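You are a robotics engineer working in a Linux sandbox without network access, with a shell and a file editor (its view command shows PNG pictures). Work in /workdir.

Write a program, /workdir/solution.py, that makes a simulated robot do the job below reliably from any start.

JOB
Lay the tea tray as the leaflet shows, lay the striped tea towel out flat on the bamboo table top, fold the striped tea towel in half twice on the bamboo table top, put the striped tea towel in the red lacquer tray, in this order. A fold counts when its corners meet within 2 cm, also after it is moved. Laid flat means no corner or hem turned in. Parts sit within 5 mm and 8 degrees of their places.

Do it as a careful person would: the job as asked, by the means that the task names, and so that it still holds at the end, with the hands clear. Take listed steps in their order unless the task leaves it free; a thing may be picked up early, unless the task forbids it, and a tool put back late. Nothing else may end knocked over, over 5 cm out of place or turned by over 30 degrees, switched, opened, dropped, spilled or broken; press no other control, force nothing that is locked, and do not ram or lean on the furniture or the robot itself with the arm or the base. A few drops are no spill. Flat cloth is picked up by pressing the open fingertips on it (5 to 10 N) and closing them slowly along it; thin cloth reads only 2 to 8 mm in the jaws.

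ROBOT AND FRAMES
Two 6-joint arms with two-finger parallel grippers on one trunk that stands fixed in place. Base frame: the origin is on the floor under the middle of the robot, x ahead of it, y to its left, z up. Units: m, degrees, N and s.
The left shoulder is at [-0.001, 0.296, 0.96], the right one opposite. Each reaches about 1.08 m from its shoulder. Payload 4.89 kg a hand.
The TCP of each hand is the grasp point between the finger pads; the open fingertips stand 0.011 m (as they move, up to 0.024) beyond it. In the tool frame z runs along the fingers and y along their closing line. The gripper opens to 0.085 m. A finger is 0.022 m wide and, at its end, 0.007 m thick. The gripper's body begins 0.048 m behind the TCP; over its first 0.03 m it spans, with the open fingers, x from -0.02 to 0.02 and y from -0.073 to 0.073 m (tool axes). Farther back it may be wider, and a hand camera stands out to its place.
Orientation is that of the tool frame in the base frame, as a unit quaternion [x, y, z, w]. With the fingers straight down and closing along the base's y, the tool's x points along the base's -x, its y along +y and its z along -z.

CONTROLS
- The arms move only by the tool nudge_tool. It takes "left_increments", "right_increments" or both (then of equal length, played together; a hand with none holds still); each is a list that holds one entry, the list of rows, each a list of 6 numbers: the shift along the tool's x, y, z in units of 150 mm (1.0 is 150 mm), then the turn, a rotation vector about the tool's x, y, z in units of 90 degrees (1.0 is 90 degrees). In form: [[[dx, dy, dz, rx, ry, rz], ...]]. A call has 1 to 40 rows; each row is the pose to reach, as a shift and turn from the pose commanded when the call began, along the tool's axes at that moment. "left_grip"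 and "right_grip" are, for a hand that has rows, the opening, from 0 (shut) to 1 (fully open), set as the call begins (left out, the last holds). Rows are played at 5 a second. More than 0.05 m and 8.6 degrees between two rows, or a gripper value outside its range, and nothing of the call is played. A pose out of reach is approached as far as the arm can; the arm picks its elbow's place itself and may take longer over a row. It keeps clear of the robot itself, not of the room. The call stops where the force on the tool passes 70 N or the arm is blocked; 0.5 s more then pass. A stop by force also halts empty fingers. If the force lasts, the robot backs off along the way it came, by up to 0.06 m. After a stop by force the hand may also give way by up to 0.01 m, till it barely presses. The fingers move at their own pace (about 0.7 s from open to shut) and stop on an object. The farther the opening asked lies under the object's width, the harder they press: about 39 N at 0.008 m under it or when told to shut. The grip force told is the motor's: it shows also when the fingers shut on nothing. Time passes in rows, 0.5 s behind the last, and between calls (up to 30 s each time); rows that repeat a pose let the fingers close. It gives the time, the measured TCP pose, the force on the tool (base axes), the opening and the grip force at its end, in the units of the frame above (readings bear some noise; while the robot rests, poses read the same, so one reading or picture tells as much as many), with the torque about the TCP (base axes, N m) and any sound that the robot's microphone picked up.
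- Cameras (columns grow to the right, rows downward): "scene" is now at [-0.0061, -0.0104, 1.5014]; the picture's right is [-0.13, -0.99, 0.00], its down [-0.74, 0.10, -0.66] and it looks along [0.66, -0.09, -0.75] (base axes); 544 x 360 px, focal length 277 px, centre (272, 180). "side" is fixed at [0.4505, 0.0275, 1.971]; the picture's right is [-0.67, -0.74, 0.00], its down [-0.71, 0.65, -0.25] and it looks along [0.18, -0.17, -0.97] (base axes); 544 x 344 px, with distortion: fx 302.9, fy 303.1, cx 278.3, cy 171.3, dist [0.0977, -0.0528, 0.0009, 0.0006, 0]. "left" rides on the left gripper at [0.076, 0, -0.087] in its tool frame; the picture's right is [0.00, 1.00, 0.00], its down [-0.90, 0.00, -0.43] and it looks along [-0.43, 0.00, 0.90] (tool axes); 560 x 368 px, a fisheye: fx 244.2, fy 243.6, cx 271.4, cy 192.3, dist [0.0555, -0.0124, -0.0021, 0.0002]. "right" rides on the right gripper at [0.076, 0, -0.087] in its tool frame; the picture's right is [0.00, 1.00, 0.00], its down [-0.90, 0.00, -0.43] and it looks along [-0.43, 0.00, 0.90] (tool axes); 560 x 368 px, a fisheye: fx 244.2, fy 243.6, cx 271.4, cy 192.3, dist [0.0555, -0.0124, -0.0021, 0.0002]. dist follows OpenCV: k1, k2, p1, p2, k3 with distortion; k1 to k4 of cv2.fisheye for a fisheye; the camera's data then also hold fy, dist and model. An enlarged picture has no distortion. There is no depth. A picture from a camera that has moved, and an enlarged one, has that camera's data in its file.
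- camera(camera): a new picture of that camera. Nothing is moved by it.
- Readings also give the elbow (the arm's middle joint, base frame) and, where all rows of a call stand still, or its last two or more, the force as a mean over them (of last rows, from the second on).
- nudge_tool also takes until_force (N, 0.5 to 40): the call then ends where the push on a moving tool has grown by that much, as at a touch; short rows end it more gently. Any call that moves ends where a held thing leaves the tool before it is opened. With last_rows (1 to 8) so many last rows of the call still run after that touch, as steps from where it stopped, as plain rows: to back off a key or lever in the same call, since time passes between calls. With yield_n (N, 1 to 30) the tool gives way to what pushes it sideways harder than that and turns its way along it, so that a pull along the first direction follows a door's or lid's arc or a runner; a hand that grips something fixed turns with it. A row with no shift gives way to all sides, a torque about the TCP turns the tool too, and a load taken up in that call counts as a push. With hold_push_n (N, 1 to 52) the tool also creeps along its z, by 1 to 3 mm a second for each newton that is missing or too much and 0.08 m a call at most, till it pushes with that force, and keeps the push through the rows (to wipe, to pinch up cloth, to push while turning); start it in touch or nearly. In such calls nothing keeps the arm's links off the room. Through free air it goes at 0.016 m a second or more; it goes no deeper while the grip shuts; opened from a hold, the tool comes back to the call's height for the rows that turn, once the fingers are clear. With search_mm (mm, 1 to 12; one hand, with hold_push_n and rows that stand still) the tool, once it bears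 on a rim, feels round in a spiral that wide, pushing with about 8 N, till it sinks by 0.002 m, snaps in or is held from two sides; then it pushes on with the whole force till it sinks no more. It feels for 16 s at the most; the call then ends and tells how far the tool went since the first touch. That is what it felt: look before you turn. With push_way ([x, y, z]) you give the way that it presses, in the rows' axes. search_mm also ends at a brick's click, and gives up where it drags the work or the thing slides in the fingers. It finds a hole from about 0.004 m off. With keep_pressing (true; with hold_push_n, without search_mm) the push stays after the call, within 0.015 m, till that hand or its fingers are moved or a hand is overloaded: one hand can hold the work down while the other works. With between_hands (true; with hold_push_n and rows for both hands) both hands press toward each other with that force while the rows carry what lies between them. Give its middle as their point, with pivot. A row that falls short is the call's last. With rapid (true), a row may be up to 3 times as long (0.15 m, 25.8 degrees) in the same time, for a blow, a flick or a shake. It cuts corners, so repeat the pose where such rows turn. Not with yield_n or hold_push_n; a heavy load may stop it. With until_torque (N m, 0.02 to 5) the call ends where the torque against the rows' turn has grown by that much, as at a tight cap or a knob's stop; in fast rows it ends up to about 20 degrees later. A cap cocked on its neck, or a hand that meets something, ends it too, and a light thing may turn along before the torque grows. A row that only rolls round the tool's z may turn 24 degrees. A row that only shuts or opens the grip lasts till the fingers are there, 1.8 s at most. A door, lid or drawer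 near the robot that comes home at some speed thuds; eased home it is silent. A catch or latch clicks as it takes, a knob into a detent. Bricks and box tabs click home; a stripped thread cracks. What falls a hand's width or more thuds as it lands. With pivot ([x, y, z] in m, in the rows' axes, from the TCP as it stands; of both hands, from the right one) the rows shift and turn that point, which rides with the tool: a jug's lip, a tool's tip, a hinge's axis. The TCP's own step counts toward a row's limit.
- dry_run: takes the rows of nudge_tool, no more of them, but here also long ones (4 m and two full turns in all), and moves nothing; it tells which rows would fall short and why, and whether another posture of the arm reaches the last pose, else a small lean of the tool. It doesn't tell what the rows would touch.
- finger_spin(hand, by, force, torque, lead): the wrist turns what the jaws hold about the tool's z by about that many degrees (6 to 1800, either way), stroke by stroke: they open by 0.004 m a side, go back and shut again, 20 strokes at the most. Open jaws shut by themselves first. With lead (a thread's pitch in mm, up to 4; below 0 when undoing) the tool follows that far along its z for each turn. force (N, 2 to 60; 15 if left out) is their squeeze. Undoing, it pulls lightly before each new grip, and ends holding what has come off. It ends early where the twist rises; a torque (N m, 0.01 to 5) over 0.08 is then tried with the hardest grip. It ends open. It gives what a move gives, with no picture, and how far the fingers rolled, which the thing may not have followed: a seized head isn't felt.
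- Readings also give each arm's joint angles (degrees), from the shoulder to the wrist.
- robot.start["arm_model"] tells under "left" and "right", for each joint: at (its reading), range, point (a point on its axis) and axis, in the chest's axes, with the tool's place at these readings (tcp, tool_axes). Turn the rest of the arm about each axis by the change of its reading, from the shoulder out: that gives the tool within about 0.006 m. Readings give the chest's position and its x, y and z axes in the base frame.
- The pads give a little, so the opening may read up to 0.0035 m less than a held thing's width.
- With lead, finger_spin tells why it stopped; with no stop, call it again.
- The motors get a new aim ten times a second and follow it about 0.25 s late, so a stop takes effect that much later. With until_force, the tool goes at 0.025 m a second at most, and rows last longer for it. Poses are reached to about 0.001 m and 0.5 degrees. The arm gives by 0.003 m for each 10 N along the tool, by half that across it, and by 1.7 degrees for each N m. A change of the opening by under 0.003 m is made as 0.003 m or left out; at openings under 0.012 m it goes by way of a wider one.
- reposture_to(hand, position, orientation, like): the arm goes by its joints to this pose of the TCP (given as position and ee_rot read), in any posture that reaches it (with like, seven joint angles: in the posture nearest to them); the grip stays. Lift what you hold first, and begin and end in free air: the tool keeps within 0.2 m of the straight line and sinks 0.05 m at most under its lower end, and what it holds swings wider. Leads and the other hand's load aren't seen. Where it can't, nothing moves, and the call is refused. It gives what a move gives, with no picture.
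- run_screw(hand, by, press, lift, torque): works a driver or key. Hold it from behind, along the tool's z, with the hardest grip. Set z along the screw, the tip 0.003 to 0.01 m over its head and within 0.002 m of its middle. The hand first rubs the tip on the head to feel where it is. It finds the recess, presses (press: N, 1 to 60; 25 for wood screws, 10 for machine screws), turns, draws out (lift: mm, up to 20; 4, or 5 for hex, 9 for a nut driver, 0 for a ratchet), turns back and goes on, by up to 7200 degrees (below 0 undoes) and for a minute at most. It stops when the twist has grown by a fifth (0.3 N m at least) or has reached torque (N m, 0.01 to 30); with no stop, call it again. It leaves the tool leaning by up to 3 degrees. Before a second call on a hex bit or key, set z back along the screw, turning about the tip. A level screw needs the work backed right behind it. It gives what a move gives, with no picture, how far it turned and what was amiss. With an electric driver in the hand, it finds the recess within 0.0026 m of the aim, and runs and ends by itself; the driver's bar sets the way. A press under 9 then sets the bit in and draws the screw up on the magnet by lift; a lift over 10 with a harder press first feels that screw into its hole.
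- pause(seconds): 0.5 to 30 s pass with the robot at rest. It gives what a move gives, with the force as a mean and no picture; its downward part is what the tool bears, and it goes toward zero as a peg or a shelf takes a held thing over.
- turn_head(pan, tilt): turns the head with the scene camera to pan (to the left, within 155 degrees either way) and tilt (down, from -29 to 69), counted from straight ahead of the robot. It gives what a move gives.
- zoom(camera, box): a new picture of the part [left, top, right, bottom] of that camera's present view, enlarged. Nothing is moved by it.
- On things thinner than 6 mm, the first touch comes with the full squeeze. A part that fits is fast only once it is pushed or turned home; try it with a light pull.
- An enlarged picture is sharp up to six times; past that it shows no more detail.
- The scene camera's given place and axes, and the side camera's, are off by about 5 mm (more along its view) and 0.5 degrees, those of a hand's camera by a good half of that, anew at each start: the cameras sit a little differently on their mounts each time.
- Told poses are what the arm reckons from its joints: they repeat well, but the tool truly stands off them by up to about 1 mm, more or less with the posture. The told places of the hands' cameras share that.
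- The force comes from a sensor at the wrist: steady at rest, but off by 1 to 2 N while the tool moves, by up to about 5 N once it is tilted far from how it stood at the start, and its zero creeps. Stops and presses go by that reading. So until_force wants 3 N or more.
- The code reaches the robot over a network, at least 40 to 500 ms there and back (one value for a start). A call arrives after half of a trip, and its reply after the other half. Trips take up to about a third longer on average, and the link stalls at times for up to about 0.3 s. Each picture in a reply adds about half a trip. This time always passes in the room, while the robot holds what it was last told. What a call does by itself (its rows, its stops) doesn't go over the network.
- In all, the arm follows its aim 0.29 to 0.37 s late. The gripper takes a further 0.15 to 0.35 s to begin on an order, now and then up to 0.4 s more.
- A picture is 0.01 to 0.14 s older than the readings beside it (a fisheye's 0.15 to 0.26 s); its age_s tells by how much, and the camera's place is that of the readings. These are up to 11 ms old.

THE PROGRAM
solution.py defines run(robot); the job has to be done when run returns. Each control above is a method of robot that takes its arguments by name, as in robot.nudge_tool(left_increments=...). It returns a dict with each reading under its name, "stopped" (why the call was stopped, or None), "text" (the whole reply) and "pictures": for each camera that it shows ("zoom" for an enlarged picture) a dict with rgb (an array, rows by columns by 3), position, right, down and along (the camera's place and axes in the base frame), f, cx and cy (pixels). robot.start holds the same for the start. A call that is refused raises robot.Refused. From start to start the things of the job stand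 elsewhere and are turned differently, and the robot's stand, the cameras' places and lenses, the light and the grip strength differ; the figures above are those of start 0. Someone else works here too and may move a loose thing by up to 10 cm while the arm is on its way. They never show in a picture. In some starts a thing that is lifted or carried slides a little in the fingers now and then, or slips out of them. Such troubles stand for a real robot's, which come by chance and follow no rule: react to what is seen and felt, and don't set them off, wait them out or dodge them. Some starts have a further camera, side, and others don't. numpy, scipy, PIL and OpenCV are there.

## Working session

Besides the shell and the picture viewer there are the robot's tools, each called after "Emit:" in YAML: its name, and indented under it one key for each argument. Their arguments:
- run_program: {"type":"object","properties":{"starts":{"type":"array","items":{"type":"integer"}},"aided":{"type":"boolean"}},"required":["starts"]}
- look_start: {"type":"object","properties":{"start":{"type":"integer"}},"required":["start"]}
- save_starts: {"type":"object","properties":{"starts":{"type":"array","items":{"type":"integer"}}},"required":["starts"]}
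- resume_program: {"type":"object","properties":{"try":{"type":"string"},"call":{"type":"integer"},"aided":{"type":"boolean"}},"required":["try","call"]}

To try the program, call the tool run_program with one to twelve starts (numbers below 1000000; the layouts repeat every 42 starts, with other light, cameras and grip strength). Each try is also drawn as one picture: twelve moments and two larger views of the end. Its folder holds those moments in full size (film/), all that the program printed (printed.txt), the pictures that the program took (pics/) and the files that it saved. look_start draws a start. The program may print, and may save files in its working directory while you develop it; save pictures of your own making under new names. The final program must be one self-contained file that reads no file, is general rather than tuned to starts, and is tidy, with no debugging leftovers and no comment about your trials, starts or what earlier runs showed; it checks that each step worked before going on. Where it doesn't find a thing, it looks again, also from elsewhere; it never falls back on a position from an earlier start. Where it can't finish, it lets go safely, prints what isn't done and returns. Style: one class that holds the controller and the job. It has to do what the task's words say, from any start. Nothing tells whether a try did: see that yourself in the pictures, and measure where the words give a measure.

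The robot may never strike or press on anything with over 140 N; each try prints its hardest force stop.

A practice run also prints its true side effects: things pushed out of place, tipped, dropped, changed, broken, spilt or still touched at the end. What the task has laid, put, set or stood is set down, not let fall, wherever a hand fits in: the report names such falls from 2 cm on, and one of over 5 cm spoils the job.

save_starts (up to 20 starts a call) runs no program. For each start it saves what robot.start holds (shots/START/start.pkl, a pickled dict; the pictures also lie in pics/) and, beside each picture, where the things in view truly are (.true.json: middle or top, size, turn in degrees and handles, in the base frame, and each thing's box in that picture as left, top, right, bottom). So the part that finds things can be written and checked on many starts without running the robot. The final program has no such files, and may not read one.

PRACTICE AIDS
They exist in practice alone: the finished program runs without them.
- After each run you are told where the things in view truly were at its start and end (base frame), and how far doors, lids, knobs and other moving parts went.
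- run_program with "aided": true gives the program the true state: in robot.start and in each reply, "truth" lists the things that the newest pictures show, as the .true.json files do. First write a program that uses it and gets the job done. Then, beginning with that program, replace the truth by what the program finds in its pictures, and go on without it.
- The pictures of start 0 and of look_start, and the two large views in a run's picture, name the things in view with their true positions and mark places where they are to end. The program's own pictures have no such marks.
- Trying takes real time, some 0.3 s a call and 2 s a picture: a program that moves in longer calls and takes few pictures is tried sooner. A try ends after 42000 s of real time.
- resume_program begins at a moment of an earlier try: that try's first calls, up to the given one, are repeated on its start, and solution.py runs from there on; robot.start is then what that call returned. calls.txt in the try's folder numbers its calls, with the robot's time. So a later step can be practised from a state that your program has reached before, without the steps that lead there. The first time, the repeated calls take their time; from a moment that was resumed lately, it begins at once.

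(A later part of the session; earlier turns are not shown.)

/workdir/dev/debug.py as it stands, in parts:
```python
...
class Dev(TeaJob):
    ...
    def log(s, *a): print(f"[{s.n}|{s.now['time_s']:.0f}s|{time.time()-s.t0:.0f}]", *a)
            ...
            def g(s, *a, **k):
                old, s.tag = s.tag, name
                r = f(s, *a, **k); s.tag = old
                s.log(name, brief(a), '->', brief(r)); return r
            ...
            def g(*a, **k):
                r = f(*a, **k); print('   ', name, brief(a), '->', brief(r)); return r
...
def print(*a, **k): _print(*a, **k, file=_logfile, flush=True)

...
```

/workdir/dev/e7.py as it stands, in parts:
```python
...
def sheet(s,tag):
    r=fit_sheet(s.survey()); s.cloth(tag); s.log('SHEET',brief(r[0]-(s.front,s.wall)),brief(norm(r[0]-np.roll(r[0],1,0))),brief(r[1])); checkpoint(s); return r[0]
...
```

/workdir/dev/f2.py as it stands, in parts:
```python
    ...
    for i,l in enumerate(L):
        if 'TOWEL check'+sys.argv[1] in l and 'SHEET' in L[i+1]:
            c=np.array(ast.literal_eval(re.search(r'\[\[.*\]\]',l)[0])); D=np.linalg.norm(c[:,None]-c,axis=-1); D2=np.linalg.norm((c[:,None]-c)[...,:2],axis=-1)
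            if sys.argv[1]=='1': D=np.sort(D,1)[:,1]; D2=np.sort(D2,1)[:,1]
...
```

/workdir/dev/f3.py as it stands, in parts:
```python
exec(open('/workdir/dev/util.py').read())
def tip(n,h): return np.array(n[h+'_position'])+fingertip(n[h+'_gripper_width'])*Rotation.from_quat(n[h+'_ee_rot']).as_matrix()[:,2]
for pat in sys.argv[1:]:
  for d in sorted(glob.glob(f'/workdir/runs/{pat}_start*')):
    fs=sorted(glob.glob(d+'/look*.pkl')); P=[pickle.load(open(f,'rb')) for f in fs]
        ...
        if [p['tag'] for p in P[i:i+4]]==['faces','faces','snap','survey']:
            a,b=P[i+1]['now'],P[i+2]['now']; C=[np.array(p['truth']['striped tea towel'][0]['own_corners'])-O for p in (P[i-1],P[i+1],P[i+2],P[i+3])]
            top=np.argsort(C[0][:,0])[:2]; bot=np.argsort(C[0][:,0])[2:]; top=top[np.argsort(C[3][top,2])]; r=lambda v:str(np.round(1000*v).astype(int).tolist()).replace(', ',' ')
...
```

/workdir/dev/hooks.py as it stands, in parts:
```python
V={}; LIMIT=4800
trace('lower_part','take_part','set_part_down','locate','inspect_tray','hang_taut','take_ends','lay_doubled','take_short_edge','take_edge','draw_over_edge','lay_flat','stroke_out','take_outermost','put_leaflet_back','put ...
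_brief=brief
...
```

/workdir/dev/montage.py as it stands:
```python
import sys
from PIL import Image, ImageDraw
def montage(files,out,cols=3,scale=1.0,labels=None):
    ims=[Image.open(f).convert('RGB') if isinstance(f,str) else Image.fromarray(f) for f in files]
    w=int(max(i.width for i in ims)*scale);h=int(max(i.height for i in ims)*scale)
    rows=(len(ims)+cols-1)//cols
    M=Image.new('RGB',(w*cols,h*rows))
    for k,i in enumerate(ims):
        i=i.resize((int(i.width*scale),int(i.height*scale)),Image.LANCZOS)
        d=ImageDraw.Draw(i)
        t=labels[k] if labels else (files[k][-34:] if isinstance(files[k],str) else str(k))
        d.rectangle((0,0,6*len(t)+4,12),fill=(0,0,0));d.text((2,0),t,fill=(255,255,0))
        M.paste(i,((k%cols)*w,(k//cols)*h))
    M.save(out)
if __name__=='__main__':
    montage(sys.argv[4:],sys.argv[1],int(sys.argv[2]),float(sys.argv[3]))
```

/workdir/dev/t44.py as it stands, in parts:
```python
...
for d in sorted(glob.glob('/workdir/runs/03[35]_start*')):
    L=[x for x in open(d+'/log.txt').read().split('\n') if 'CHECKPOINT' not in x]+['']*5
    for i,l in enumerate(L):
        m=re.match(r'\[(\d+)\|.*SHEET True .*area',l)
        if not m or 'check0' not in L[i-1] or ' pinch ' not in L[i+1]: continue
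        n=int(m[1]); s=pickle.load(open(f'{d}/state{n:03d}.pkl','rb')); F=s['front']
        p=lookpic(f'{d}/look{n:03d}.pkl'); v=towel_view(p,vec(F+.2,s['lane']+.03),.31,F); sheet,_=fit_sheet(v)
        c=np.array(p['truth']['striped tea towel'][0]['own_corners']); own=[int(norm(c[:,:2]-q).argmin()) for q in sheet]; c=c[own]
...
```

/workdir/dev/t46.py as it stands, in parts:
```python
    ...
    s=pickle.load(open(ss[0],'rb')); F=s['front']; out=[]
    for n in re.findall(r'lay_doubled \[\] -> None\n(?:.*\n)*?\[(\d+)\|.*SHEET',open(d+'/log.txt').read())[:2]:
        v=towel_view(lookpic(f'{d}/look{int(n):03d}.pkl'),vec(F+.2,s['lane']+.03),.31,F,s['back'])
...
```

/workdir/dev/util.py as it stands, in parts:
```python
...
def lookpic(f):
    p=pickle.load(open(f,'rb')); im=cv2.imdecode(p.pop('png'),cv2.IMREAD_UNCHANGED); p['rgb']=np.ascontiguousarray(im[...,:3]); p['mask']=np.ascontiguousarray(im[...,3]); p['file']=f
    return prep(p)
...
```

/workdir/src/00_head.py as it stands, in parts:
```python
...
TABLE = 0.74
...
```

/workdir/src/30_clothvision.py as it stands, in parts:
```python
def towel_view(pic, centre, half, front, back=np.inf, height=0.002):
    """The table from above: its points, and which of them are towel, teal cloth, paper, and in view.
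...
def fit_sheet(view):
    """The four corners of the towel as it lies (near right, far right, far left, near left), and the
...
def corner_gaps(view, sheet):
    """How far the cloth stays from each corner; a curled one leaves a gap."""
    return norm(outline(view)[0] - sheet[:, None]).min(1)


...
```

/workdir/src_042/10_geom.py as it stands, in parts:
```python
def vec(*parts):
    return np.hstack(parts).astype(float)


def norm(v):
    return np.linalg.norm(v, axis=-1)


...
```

View /workdir/view/m.jpg

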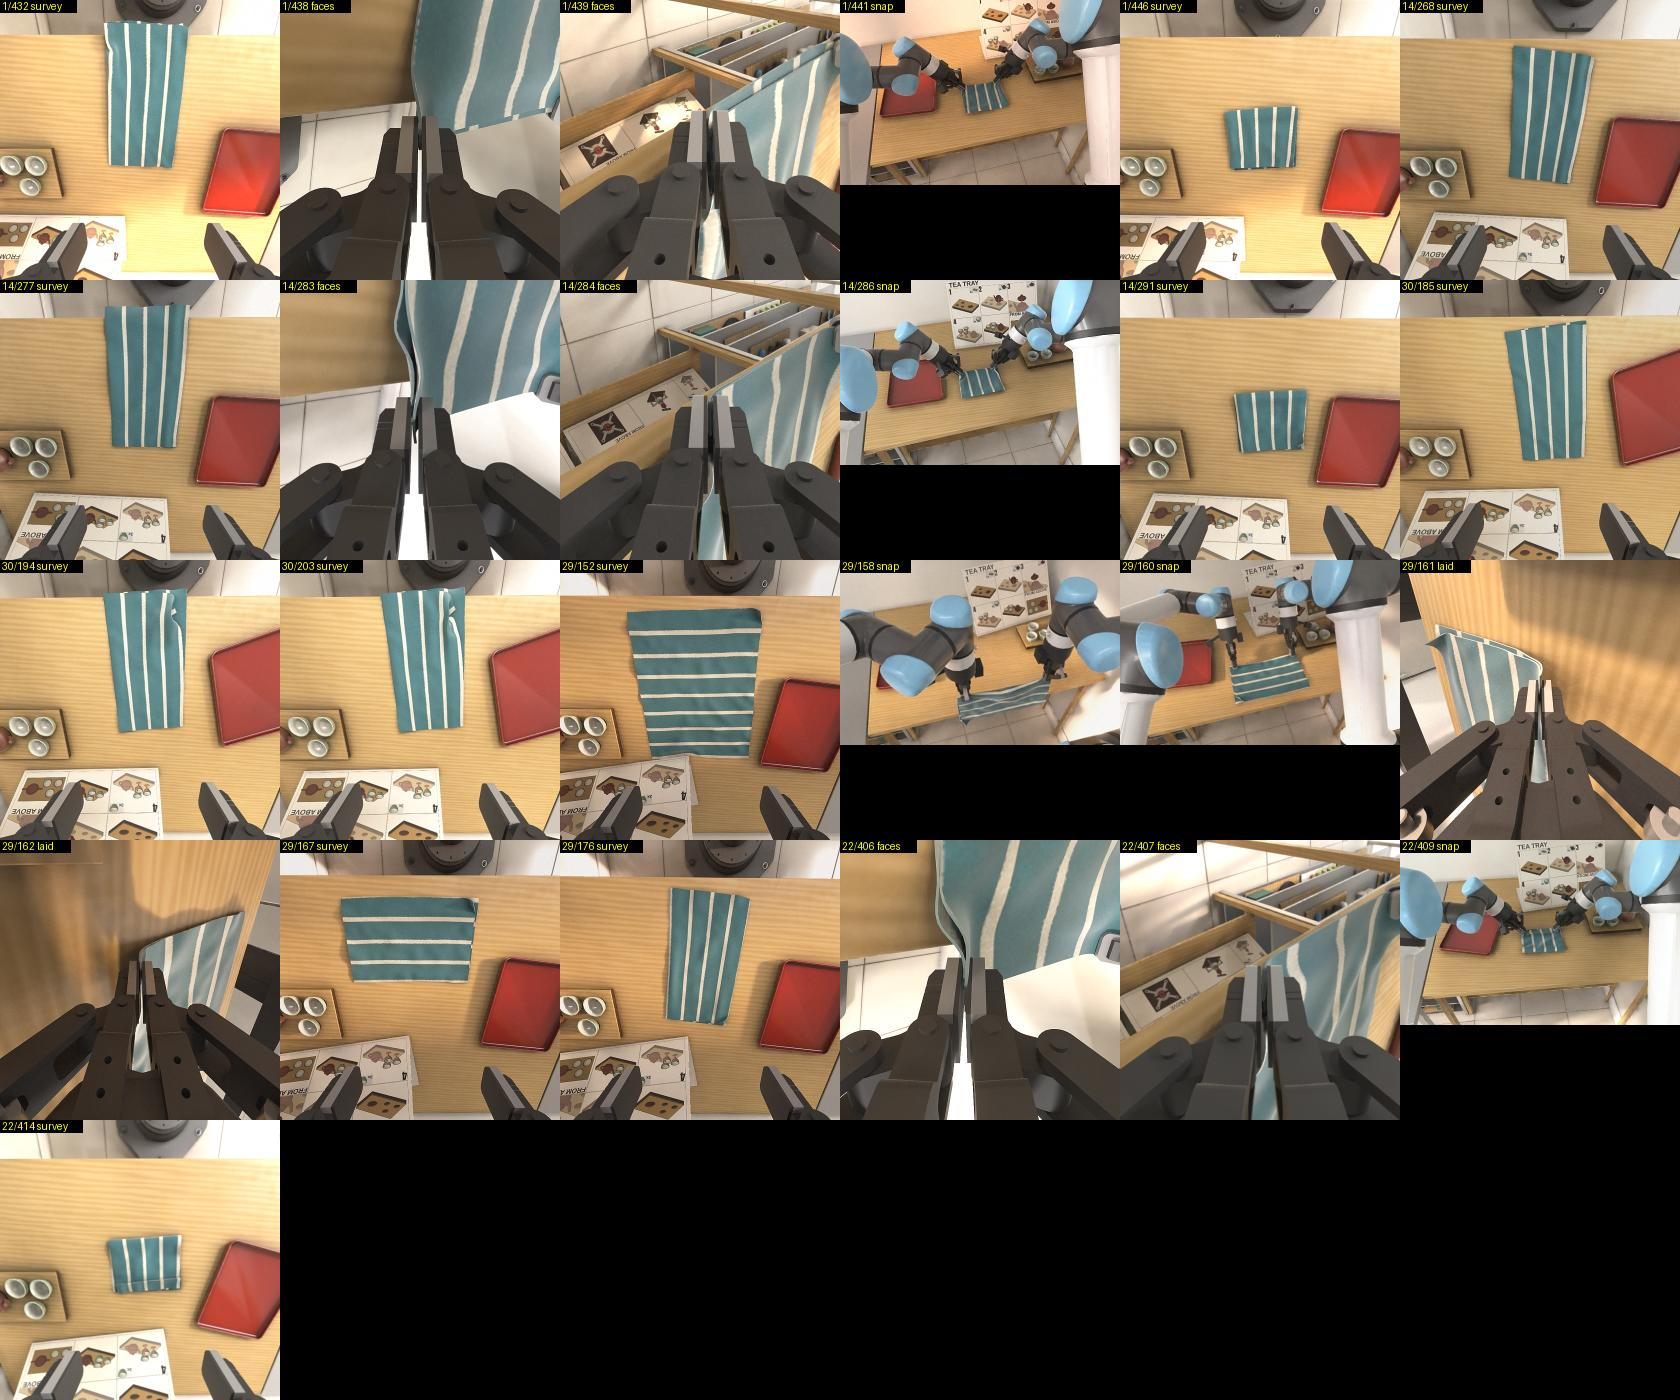

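```bash
cd /workdir
cat > dev/f4.py <<'E'
exec(open('/workdir/dev/util.py').read())
import re,ast
for pat in sys.argv[1:]:
 for d in sorted(glob.glob(f'/workdir/runs/{pat}_start*')):
    L=[x for x in open(d+'/log.txt').read().split('\n') if 'CHECKPOINT' not in x]+['']*5
    for i,l in enumerate(L):
        m=re.match(r'\[(\d+)\|.*SHEET True .*area',l)
        if not m or 'check0' not in L[i-1]: continue
        n=int(m[1]); s=pickle.load(open(f'{d}/state{n:03d}.pkl','rb')); F=s['front']
        p=lookpic(f'{d}/look{n:03d}.pkl'); v=towel_view(p,vec(F+.2,s['lane']+.03),.31,F,s['back']); sheet,_=fit_sheet(v); g=corner_gaps(v,sheet)
        c=np.array(p['truth']['striped tea towel'][0]['own_corners']); own=[int(norm(c[:,:2]-q).argmin()) for q in sheet]; c=c[own]
        row=''
        for k in range(4):
            e=(c[k,:2]-sheet[k])*np.sign(sheet.mean(0)-sheet[k])*1000; z=(c[k,2]-TABLE)*1000
            if z>5 or norm(e)>10: row+=' %s(o%d) in %d,%d z%d gap%d |'%(('NR','FR','FL','NL')[k],own[k],*e,z,1000*g[k])
        out=[]
        for x in L[i+1:]:
            if 'stroke_out' in x: out.append('stroke')
            if 'check0' in x: break
            if 'TOWEL check' in x:
                C=np.array(ast.literal_eval(re.search(r'\[\[.*\]\]',x)[0])); D=np.sort(norm(C[:,None]-C)[np.triu_indices(4,1)])
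                out.append(int(D[1] if 'check1' in x else D[-1]))
        print(d.split('/')[-1].replace('start',''),n,row,'=>',*out)
E
python3 dev/f4.py 044
```

```text
044_1 149  NR(o3) in 1,0 z6 gap0 | FL(o1) in 12,16 z1 gap11 | => stroke
044_1 159  NR(o3) in 1,0 z6 gap1 | FL(o1) in 12,16 z1 gap11 | =>
044_1 196  NL(o1) in 14,14 z9 gap11 | => stroke
044_1 206  NL(o1) in 3,5 z9 gap2 | => 12 12 12 14 13 16 14 11 11
044_1 399  => 16 17 17 23 21 24 16 17 17
044_14 244  FR(o1) in 0,4 z10 gap3 | => 9 9 17 28 27 30 23 26 27
044_14 459  FR(o1) in 2,2 z10 gap2 | FL(o2) in -4,-1 z5 gap2 | =>
044_17 161  NL(o2) in 7,0 z12 gap3 | => 12 12 12 10 10 16
044_17 398  FR(o1) in 2,0 z10 gap1 | => 6 6 6 11 10 9 12 13
044_20 145  => 7 6 6 10 11 13 14
044_21 219  FL(o3) in -4,0 z6 gap1 | NL(o2) in 3,2 z5 gap4 | => stroke
044_21 229  FL(o3) in -4,0 z6 gap1 | NL(o2) in 2,2 z5 gap4 | => 6 7 8 11 12 12
044_22 151  NR(o2) in 1,1 z5 gap2 | NL(o1) in 1,0 z5 gap1 | => 10 11 11 11 14 13 13
044_22 367  NR(o2) in 0,2 z6 gap1 | FL(o0) in -1,1 z9 gap1 | => 9 8 9 18 23 19 22
044_24 149  => 4 4 4 8 7 14 7
044_24 355  => 4 4 3 8 9 12 9
044_25 179  FR(o2) in -3,0 z5 gap1 | => 8 8 12 10 9 9
044_25 414  FR(o1) in 8,11 z8 gap8 | FL(o2) in 0,-1 z6 gap1 | =>
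044_26 311  FR(o3) in 13,14 z1 gap12 | FL(o0) in 0,-1 z6 gap1 | NL(o1) in 24,16 z11 gap17 | => stroke stroke
044_26 328  FR(o3) in 12,13 z1 gap12 | FL(o0) in -1,0 z6 gap1 | NL(o1) in 4,7 z9 gap5 | =>
044_26 365  NR(o3) in 15,13 z8 gap10 | FL(o1) in 10,0 z1 gap10 | => stroke stroke
044_26 419  NR(o3) in 6,4 z11 gap1 | FL(o1) in 21,12 z1 gap12 | => stroke
044_29 152  FL(o0) in -2,0 z7 gap0 | NL(o1) in 14,6 z21 gap6 | => 30 30 30 17 17 21
044_29 359  NR(o3) in 1,5 z6 gap1 | FR(o2) in 18,11 z22 gap8 | FL(o1) in 1,0 z10 gap0 | => stroke
044_29 369  NR(o3) in 2,5 z6 gap0 | FR(o2) in 8,4 z18 gap0 | FL(o1) in 0,0 z10 gap0 | => 14 14 14 15 18 19 18 25
044_30 161  NR(o3) in 0,-1 z7 gap2 | => 7 7 44 44 44
044_5 167  FL(o0) in -2,-2 z8 gap0 | NL(o1) in 15,7 z9 gap11 | => stroke
044_5 177  FL(o0) in -2,-2 z8 gap1 | NL(o1) in 5,0 z9 gap4 | => 14 16 15 13 12 16 12
044_5 432  NR(o0) in 3,6 z8 gap2 | FR(o1) in 13,7 z7 gap10 | => stroke
044_5 479  NR(o0) in 4,4 z7 gap2 | FR(o1) in 4,6 z6 gap4 | => 13 14 13 15 16 15
```

```bash
cd /workdir && wc -l src/*.py && cat src/00_head.py
```

```text
   67 src/00_head.py
  130 src/10_geom.py
  143 src/20_vision.py
  197 src/25_teavision.py
  177 src/30_clothvision.py
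  158 src/40_ctrl.py
  321 src/50_tea.py
  500 src/60_cloth.py
    4 src/90_run.py
 1697 total
"""Lay the tea tray, then spread the tea towel, fold it twice and put it in the red tray."""
import contextlib

import cv2
import numpy as np
from scipy import ndimage, optimize
from scipy.spatial.transform import Rotation

X, Y, Z = np.eye(3)
HANDS = ("left", "right")
OTHER = {"left": "right", "right": "left"}
SIDE = {"left": 1, "right": -1}
OPEN = 0.085
JOINT_MARGINS = np.array([(3, -3), (3, -3), (18, -5.5), (3, -3), (3, -3), (3, -3)])
TABLE = 0.74
LINK_RADII = np.array([0.07, 0.063, 0.055, 0.05])
WALL_MARGIN = 0.012
# The wrist has to stay ahead of this x or above this z, or it meets the trunk.
TRUNK = (0.25, 0.865)
SHOULDER_ROOM = 0.35

# The tea set. The tray's axes: x along its length toward the cups, y to the left of that.
TRAY_HALF, TRAY_TOP, RECESS_FLOOR = np.array([0.1125, 0.07]), 0.023, 0.018
RECESSES = np.array([(-0.0565, 0.0), (0.0495, -0.026), (0.018, 0.0335), (0.0805, 0.0335)])
RECESS_RADII = (0.0268, 0.0165, 0.0165, 0.0165)
# ring: radius and height of the edge that a part is measured by; grip: width and height of the place
# where it is held; low: how far down on it the fingers come; play: the room it has in its seat.
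PARTS = {
    "teapot": {"radius": 0.033, "height": 0.055, "ring": (0.0204, 0.055), "grip": (0.066, 0.030),
               "low": 0.013, "play": 0.004},
    "lid": {"radius": 0.0245, "height": 0.028, "ring": (0.0248, 0.007), "grip": (0.0146, 0.025),
            "low": 0.015, "play": 0.002},
    "cup": {"radius": 0.025, "height": 0.033, "ring": (0.0252, 0.033), "grip": (0.049, 0.032),
            "low": 0.013, "play": 0.003},
}
# Spout and handle as chains of balls: distance from the pot's axis, height, radius.
SPOUT = np.array([(32, 24, 6.5), (47, 30, 5.2), (56, 50, 3.5)]) / 1000
HANDLE = np.array([(-30, 41, 3.7), (-46, 44, 3.7), (-54, 39, 3.7), (-55, 28, 3.7),
                   (-50, 21, 3.7), (-33, 18, 3.7)]) / 1000
LID_SEAT = 0.048
# The leaflet's order: each part with its recess and its height over the table.
PLACES = (("teapot", 0, RECESS_FLOOR), ("lid", 0, RECESS_FLOOR + LID_SEAT),
          ("cup", 1, RECESS_FLOOR), ("cup", 2, RECESS_FLOOR), ("cup", 3, RECESS_FLOOR))
MAP_STEP = 0.0025
TRAVEL = TABLE + 0.15
GRIP_PLAY = 0.015
HOVER = 0.016
LEFT_REST = np.array([0.5, 0.25, 1.05, 0, 0, 0])

# The towel: length and width, and the openings that pinch it up and that start a fold.
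TOWEL = np.array([0.355, 0.298])
HALVED, QUARTERED = TOWEL / (2, 1), TOWEL / 2
PINCH, CREASE = 0.042, 0.035
# How far an end juts over the table's edge; heading and lean of the fingers that take it; their yaw once it is turned.
JUT, SCOOP, TURNED = 0.021, {"left": (-76, 40), "right": (87, 45)}, {"left": -5, "right": -163}
# The way of a finger under that end: how far inside the corner, how high over the table, and the opening.
SCOOPING = ((-0.005, 0, 0.06), (-0.005, -0.028, 0.06), (0.017, -0.028, 0.06), (0.017, -0.004, 0.03), (0.017, 0.005, 0))
# The way of an end that is turned over: its share of the towel's length, its height, and its share of the roll.
PAGE = ((0.06, 0.045, 0.2), (0.3, 0.1, 0.5), (0.5, 0.115, 0.6), (0.7, 0.09, 0.7), (0.95, 0.025, 0.95), (1, 0, 1))
# Fingertips that turn the towel on the table have to turn this much farther than it.
SLIP = 1.1
# The folded towel, drawn by a corner, swings about a point this far behind the fingers.
TRAILING = 0.125
VIEW_STEP = 0.0015
RED_TRAY, RED_FLOOR, RED_RIM = np.array([0.245, 0.215]), 0.004, 0.018
# The stages of the way along which cloth is laid out, and the fingers' lean at its end.
LAYING, BRUSH = np.array([0, 0.1, 0.25, 0.45, 0.65, 0.85, 1]), 35
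```

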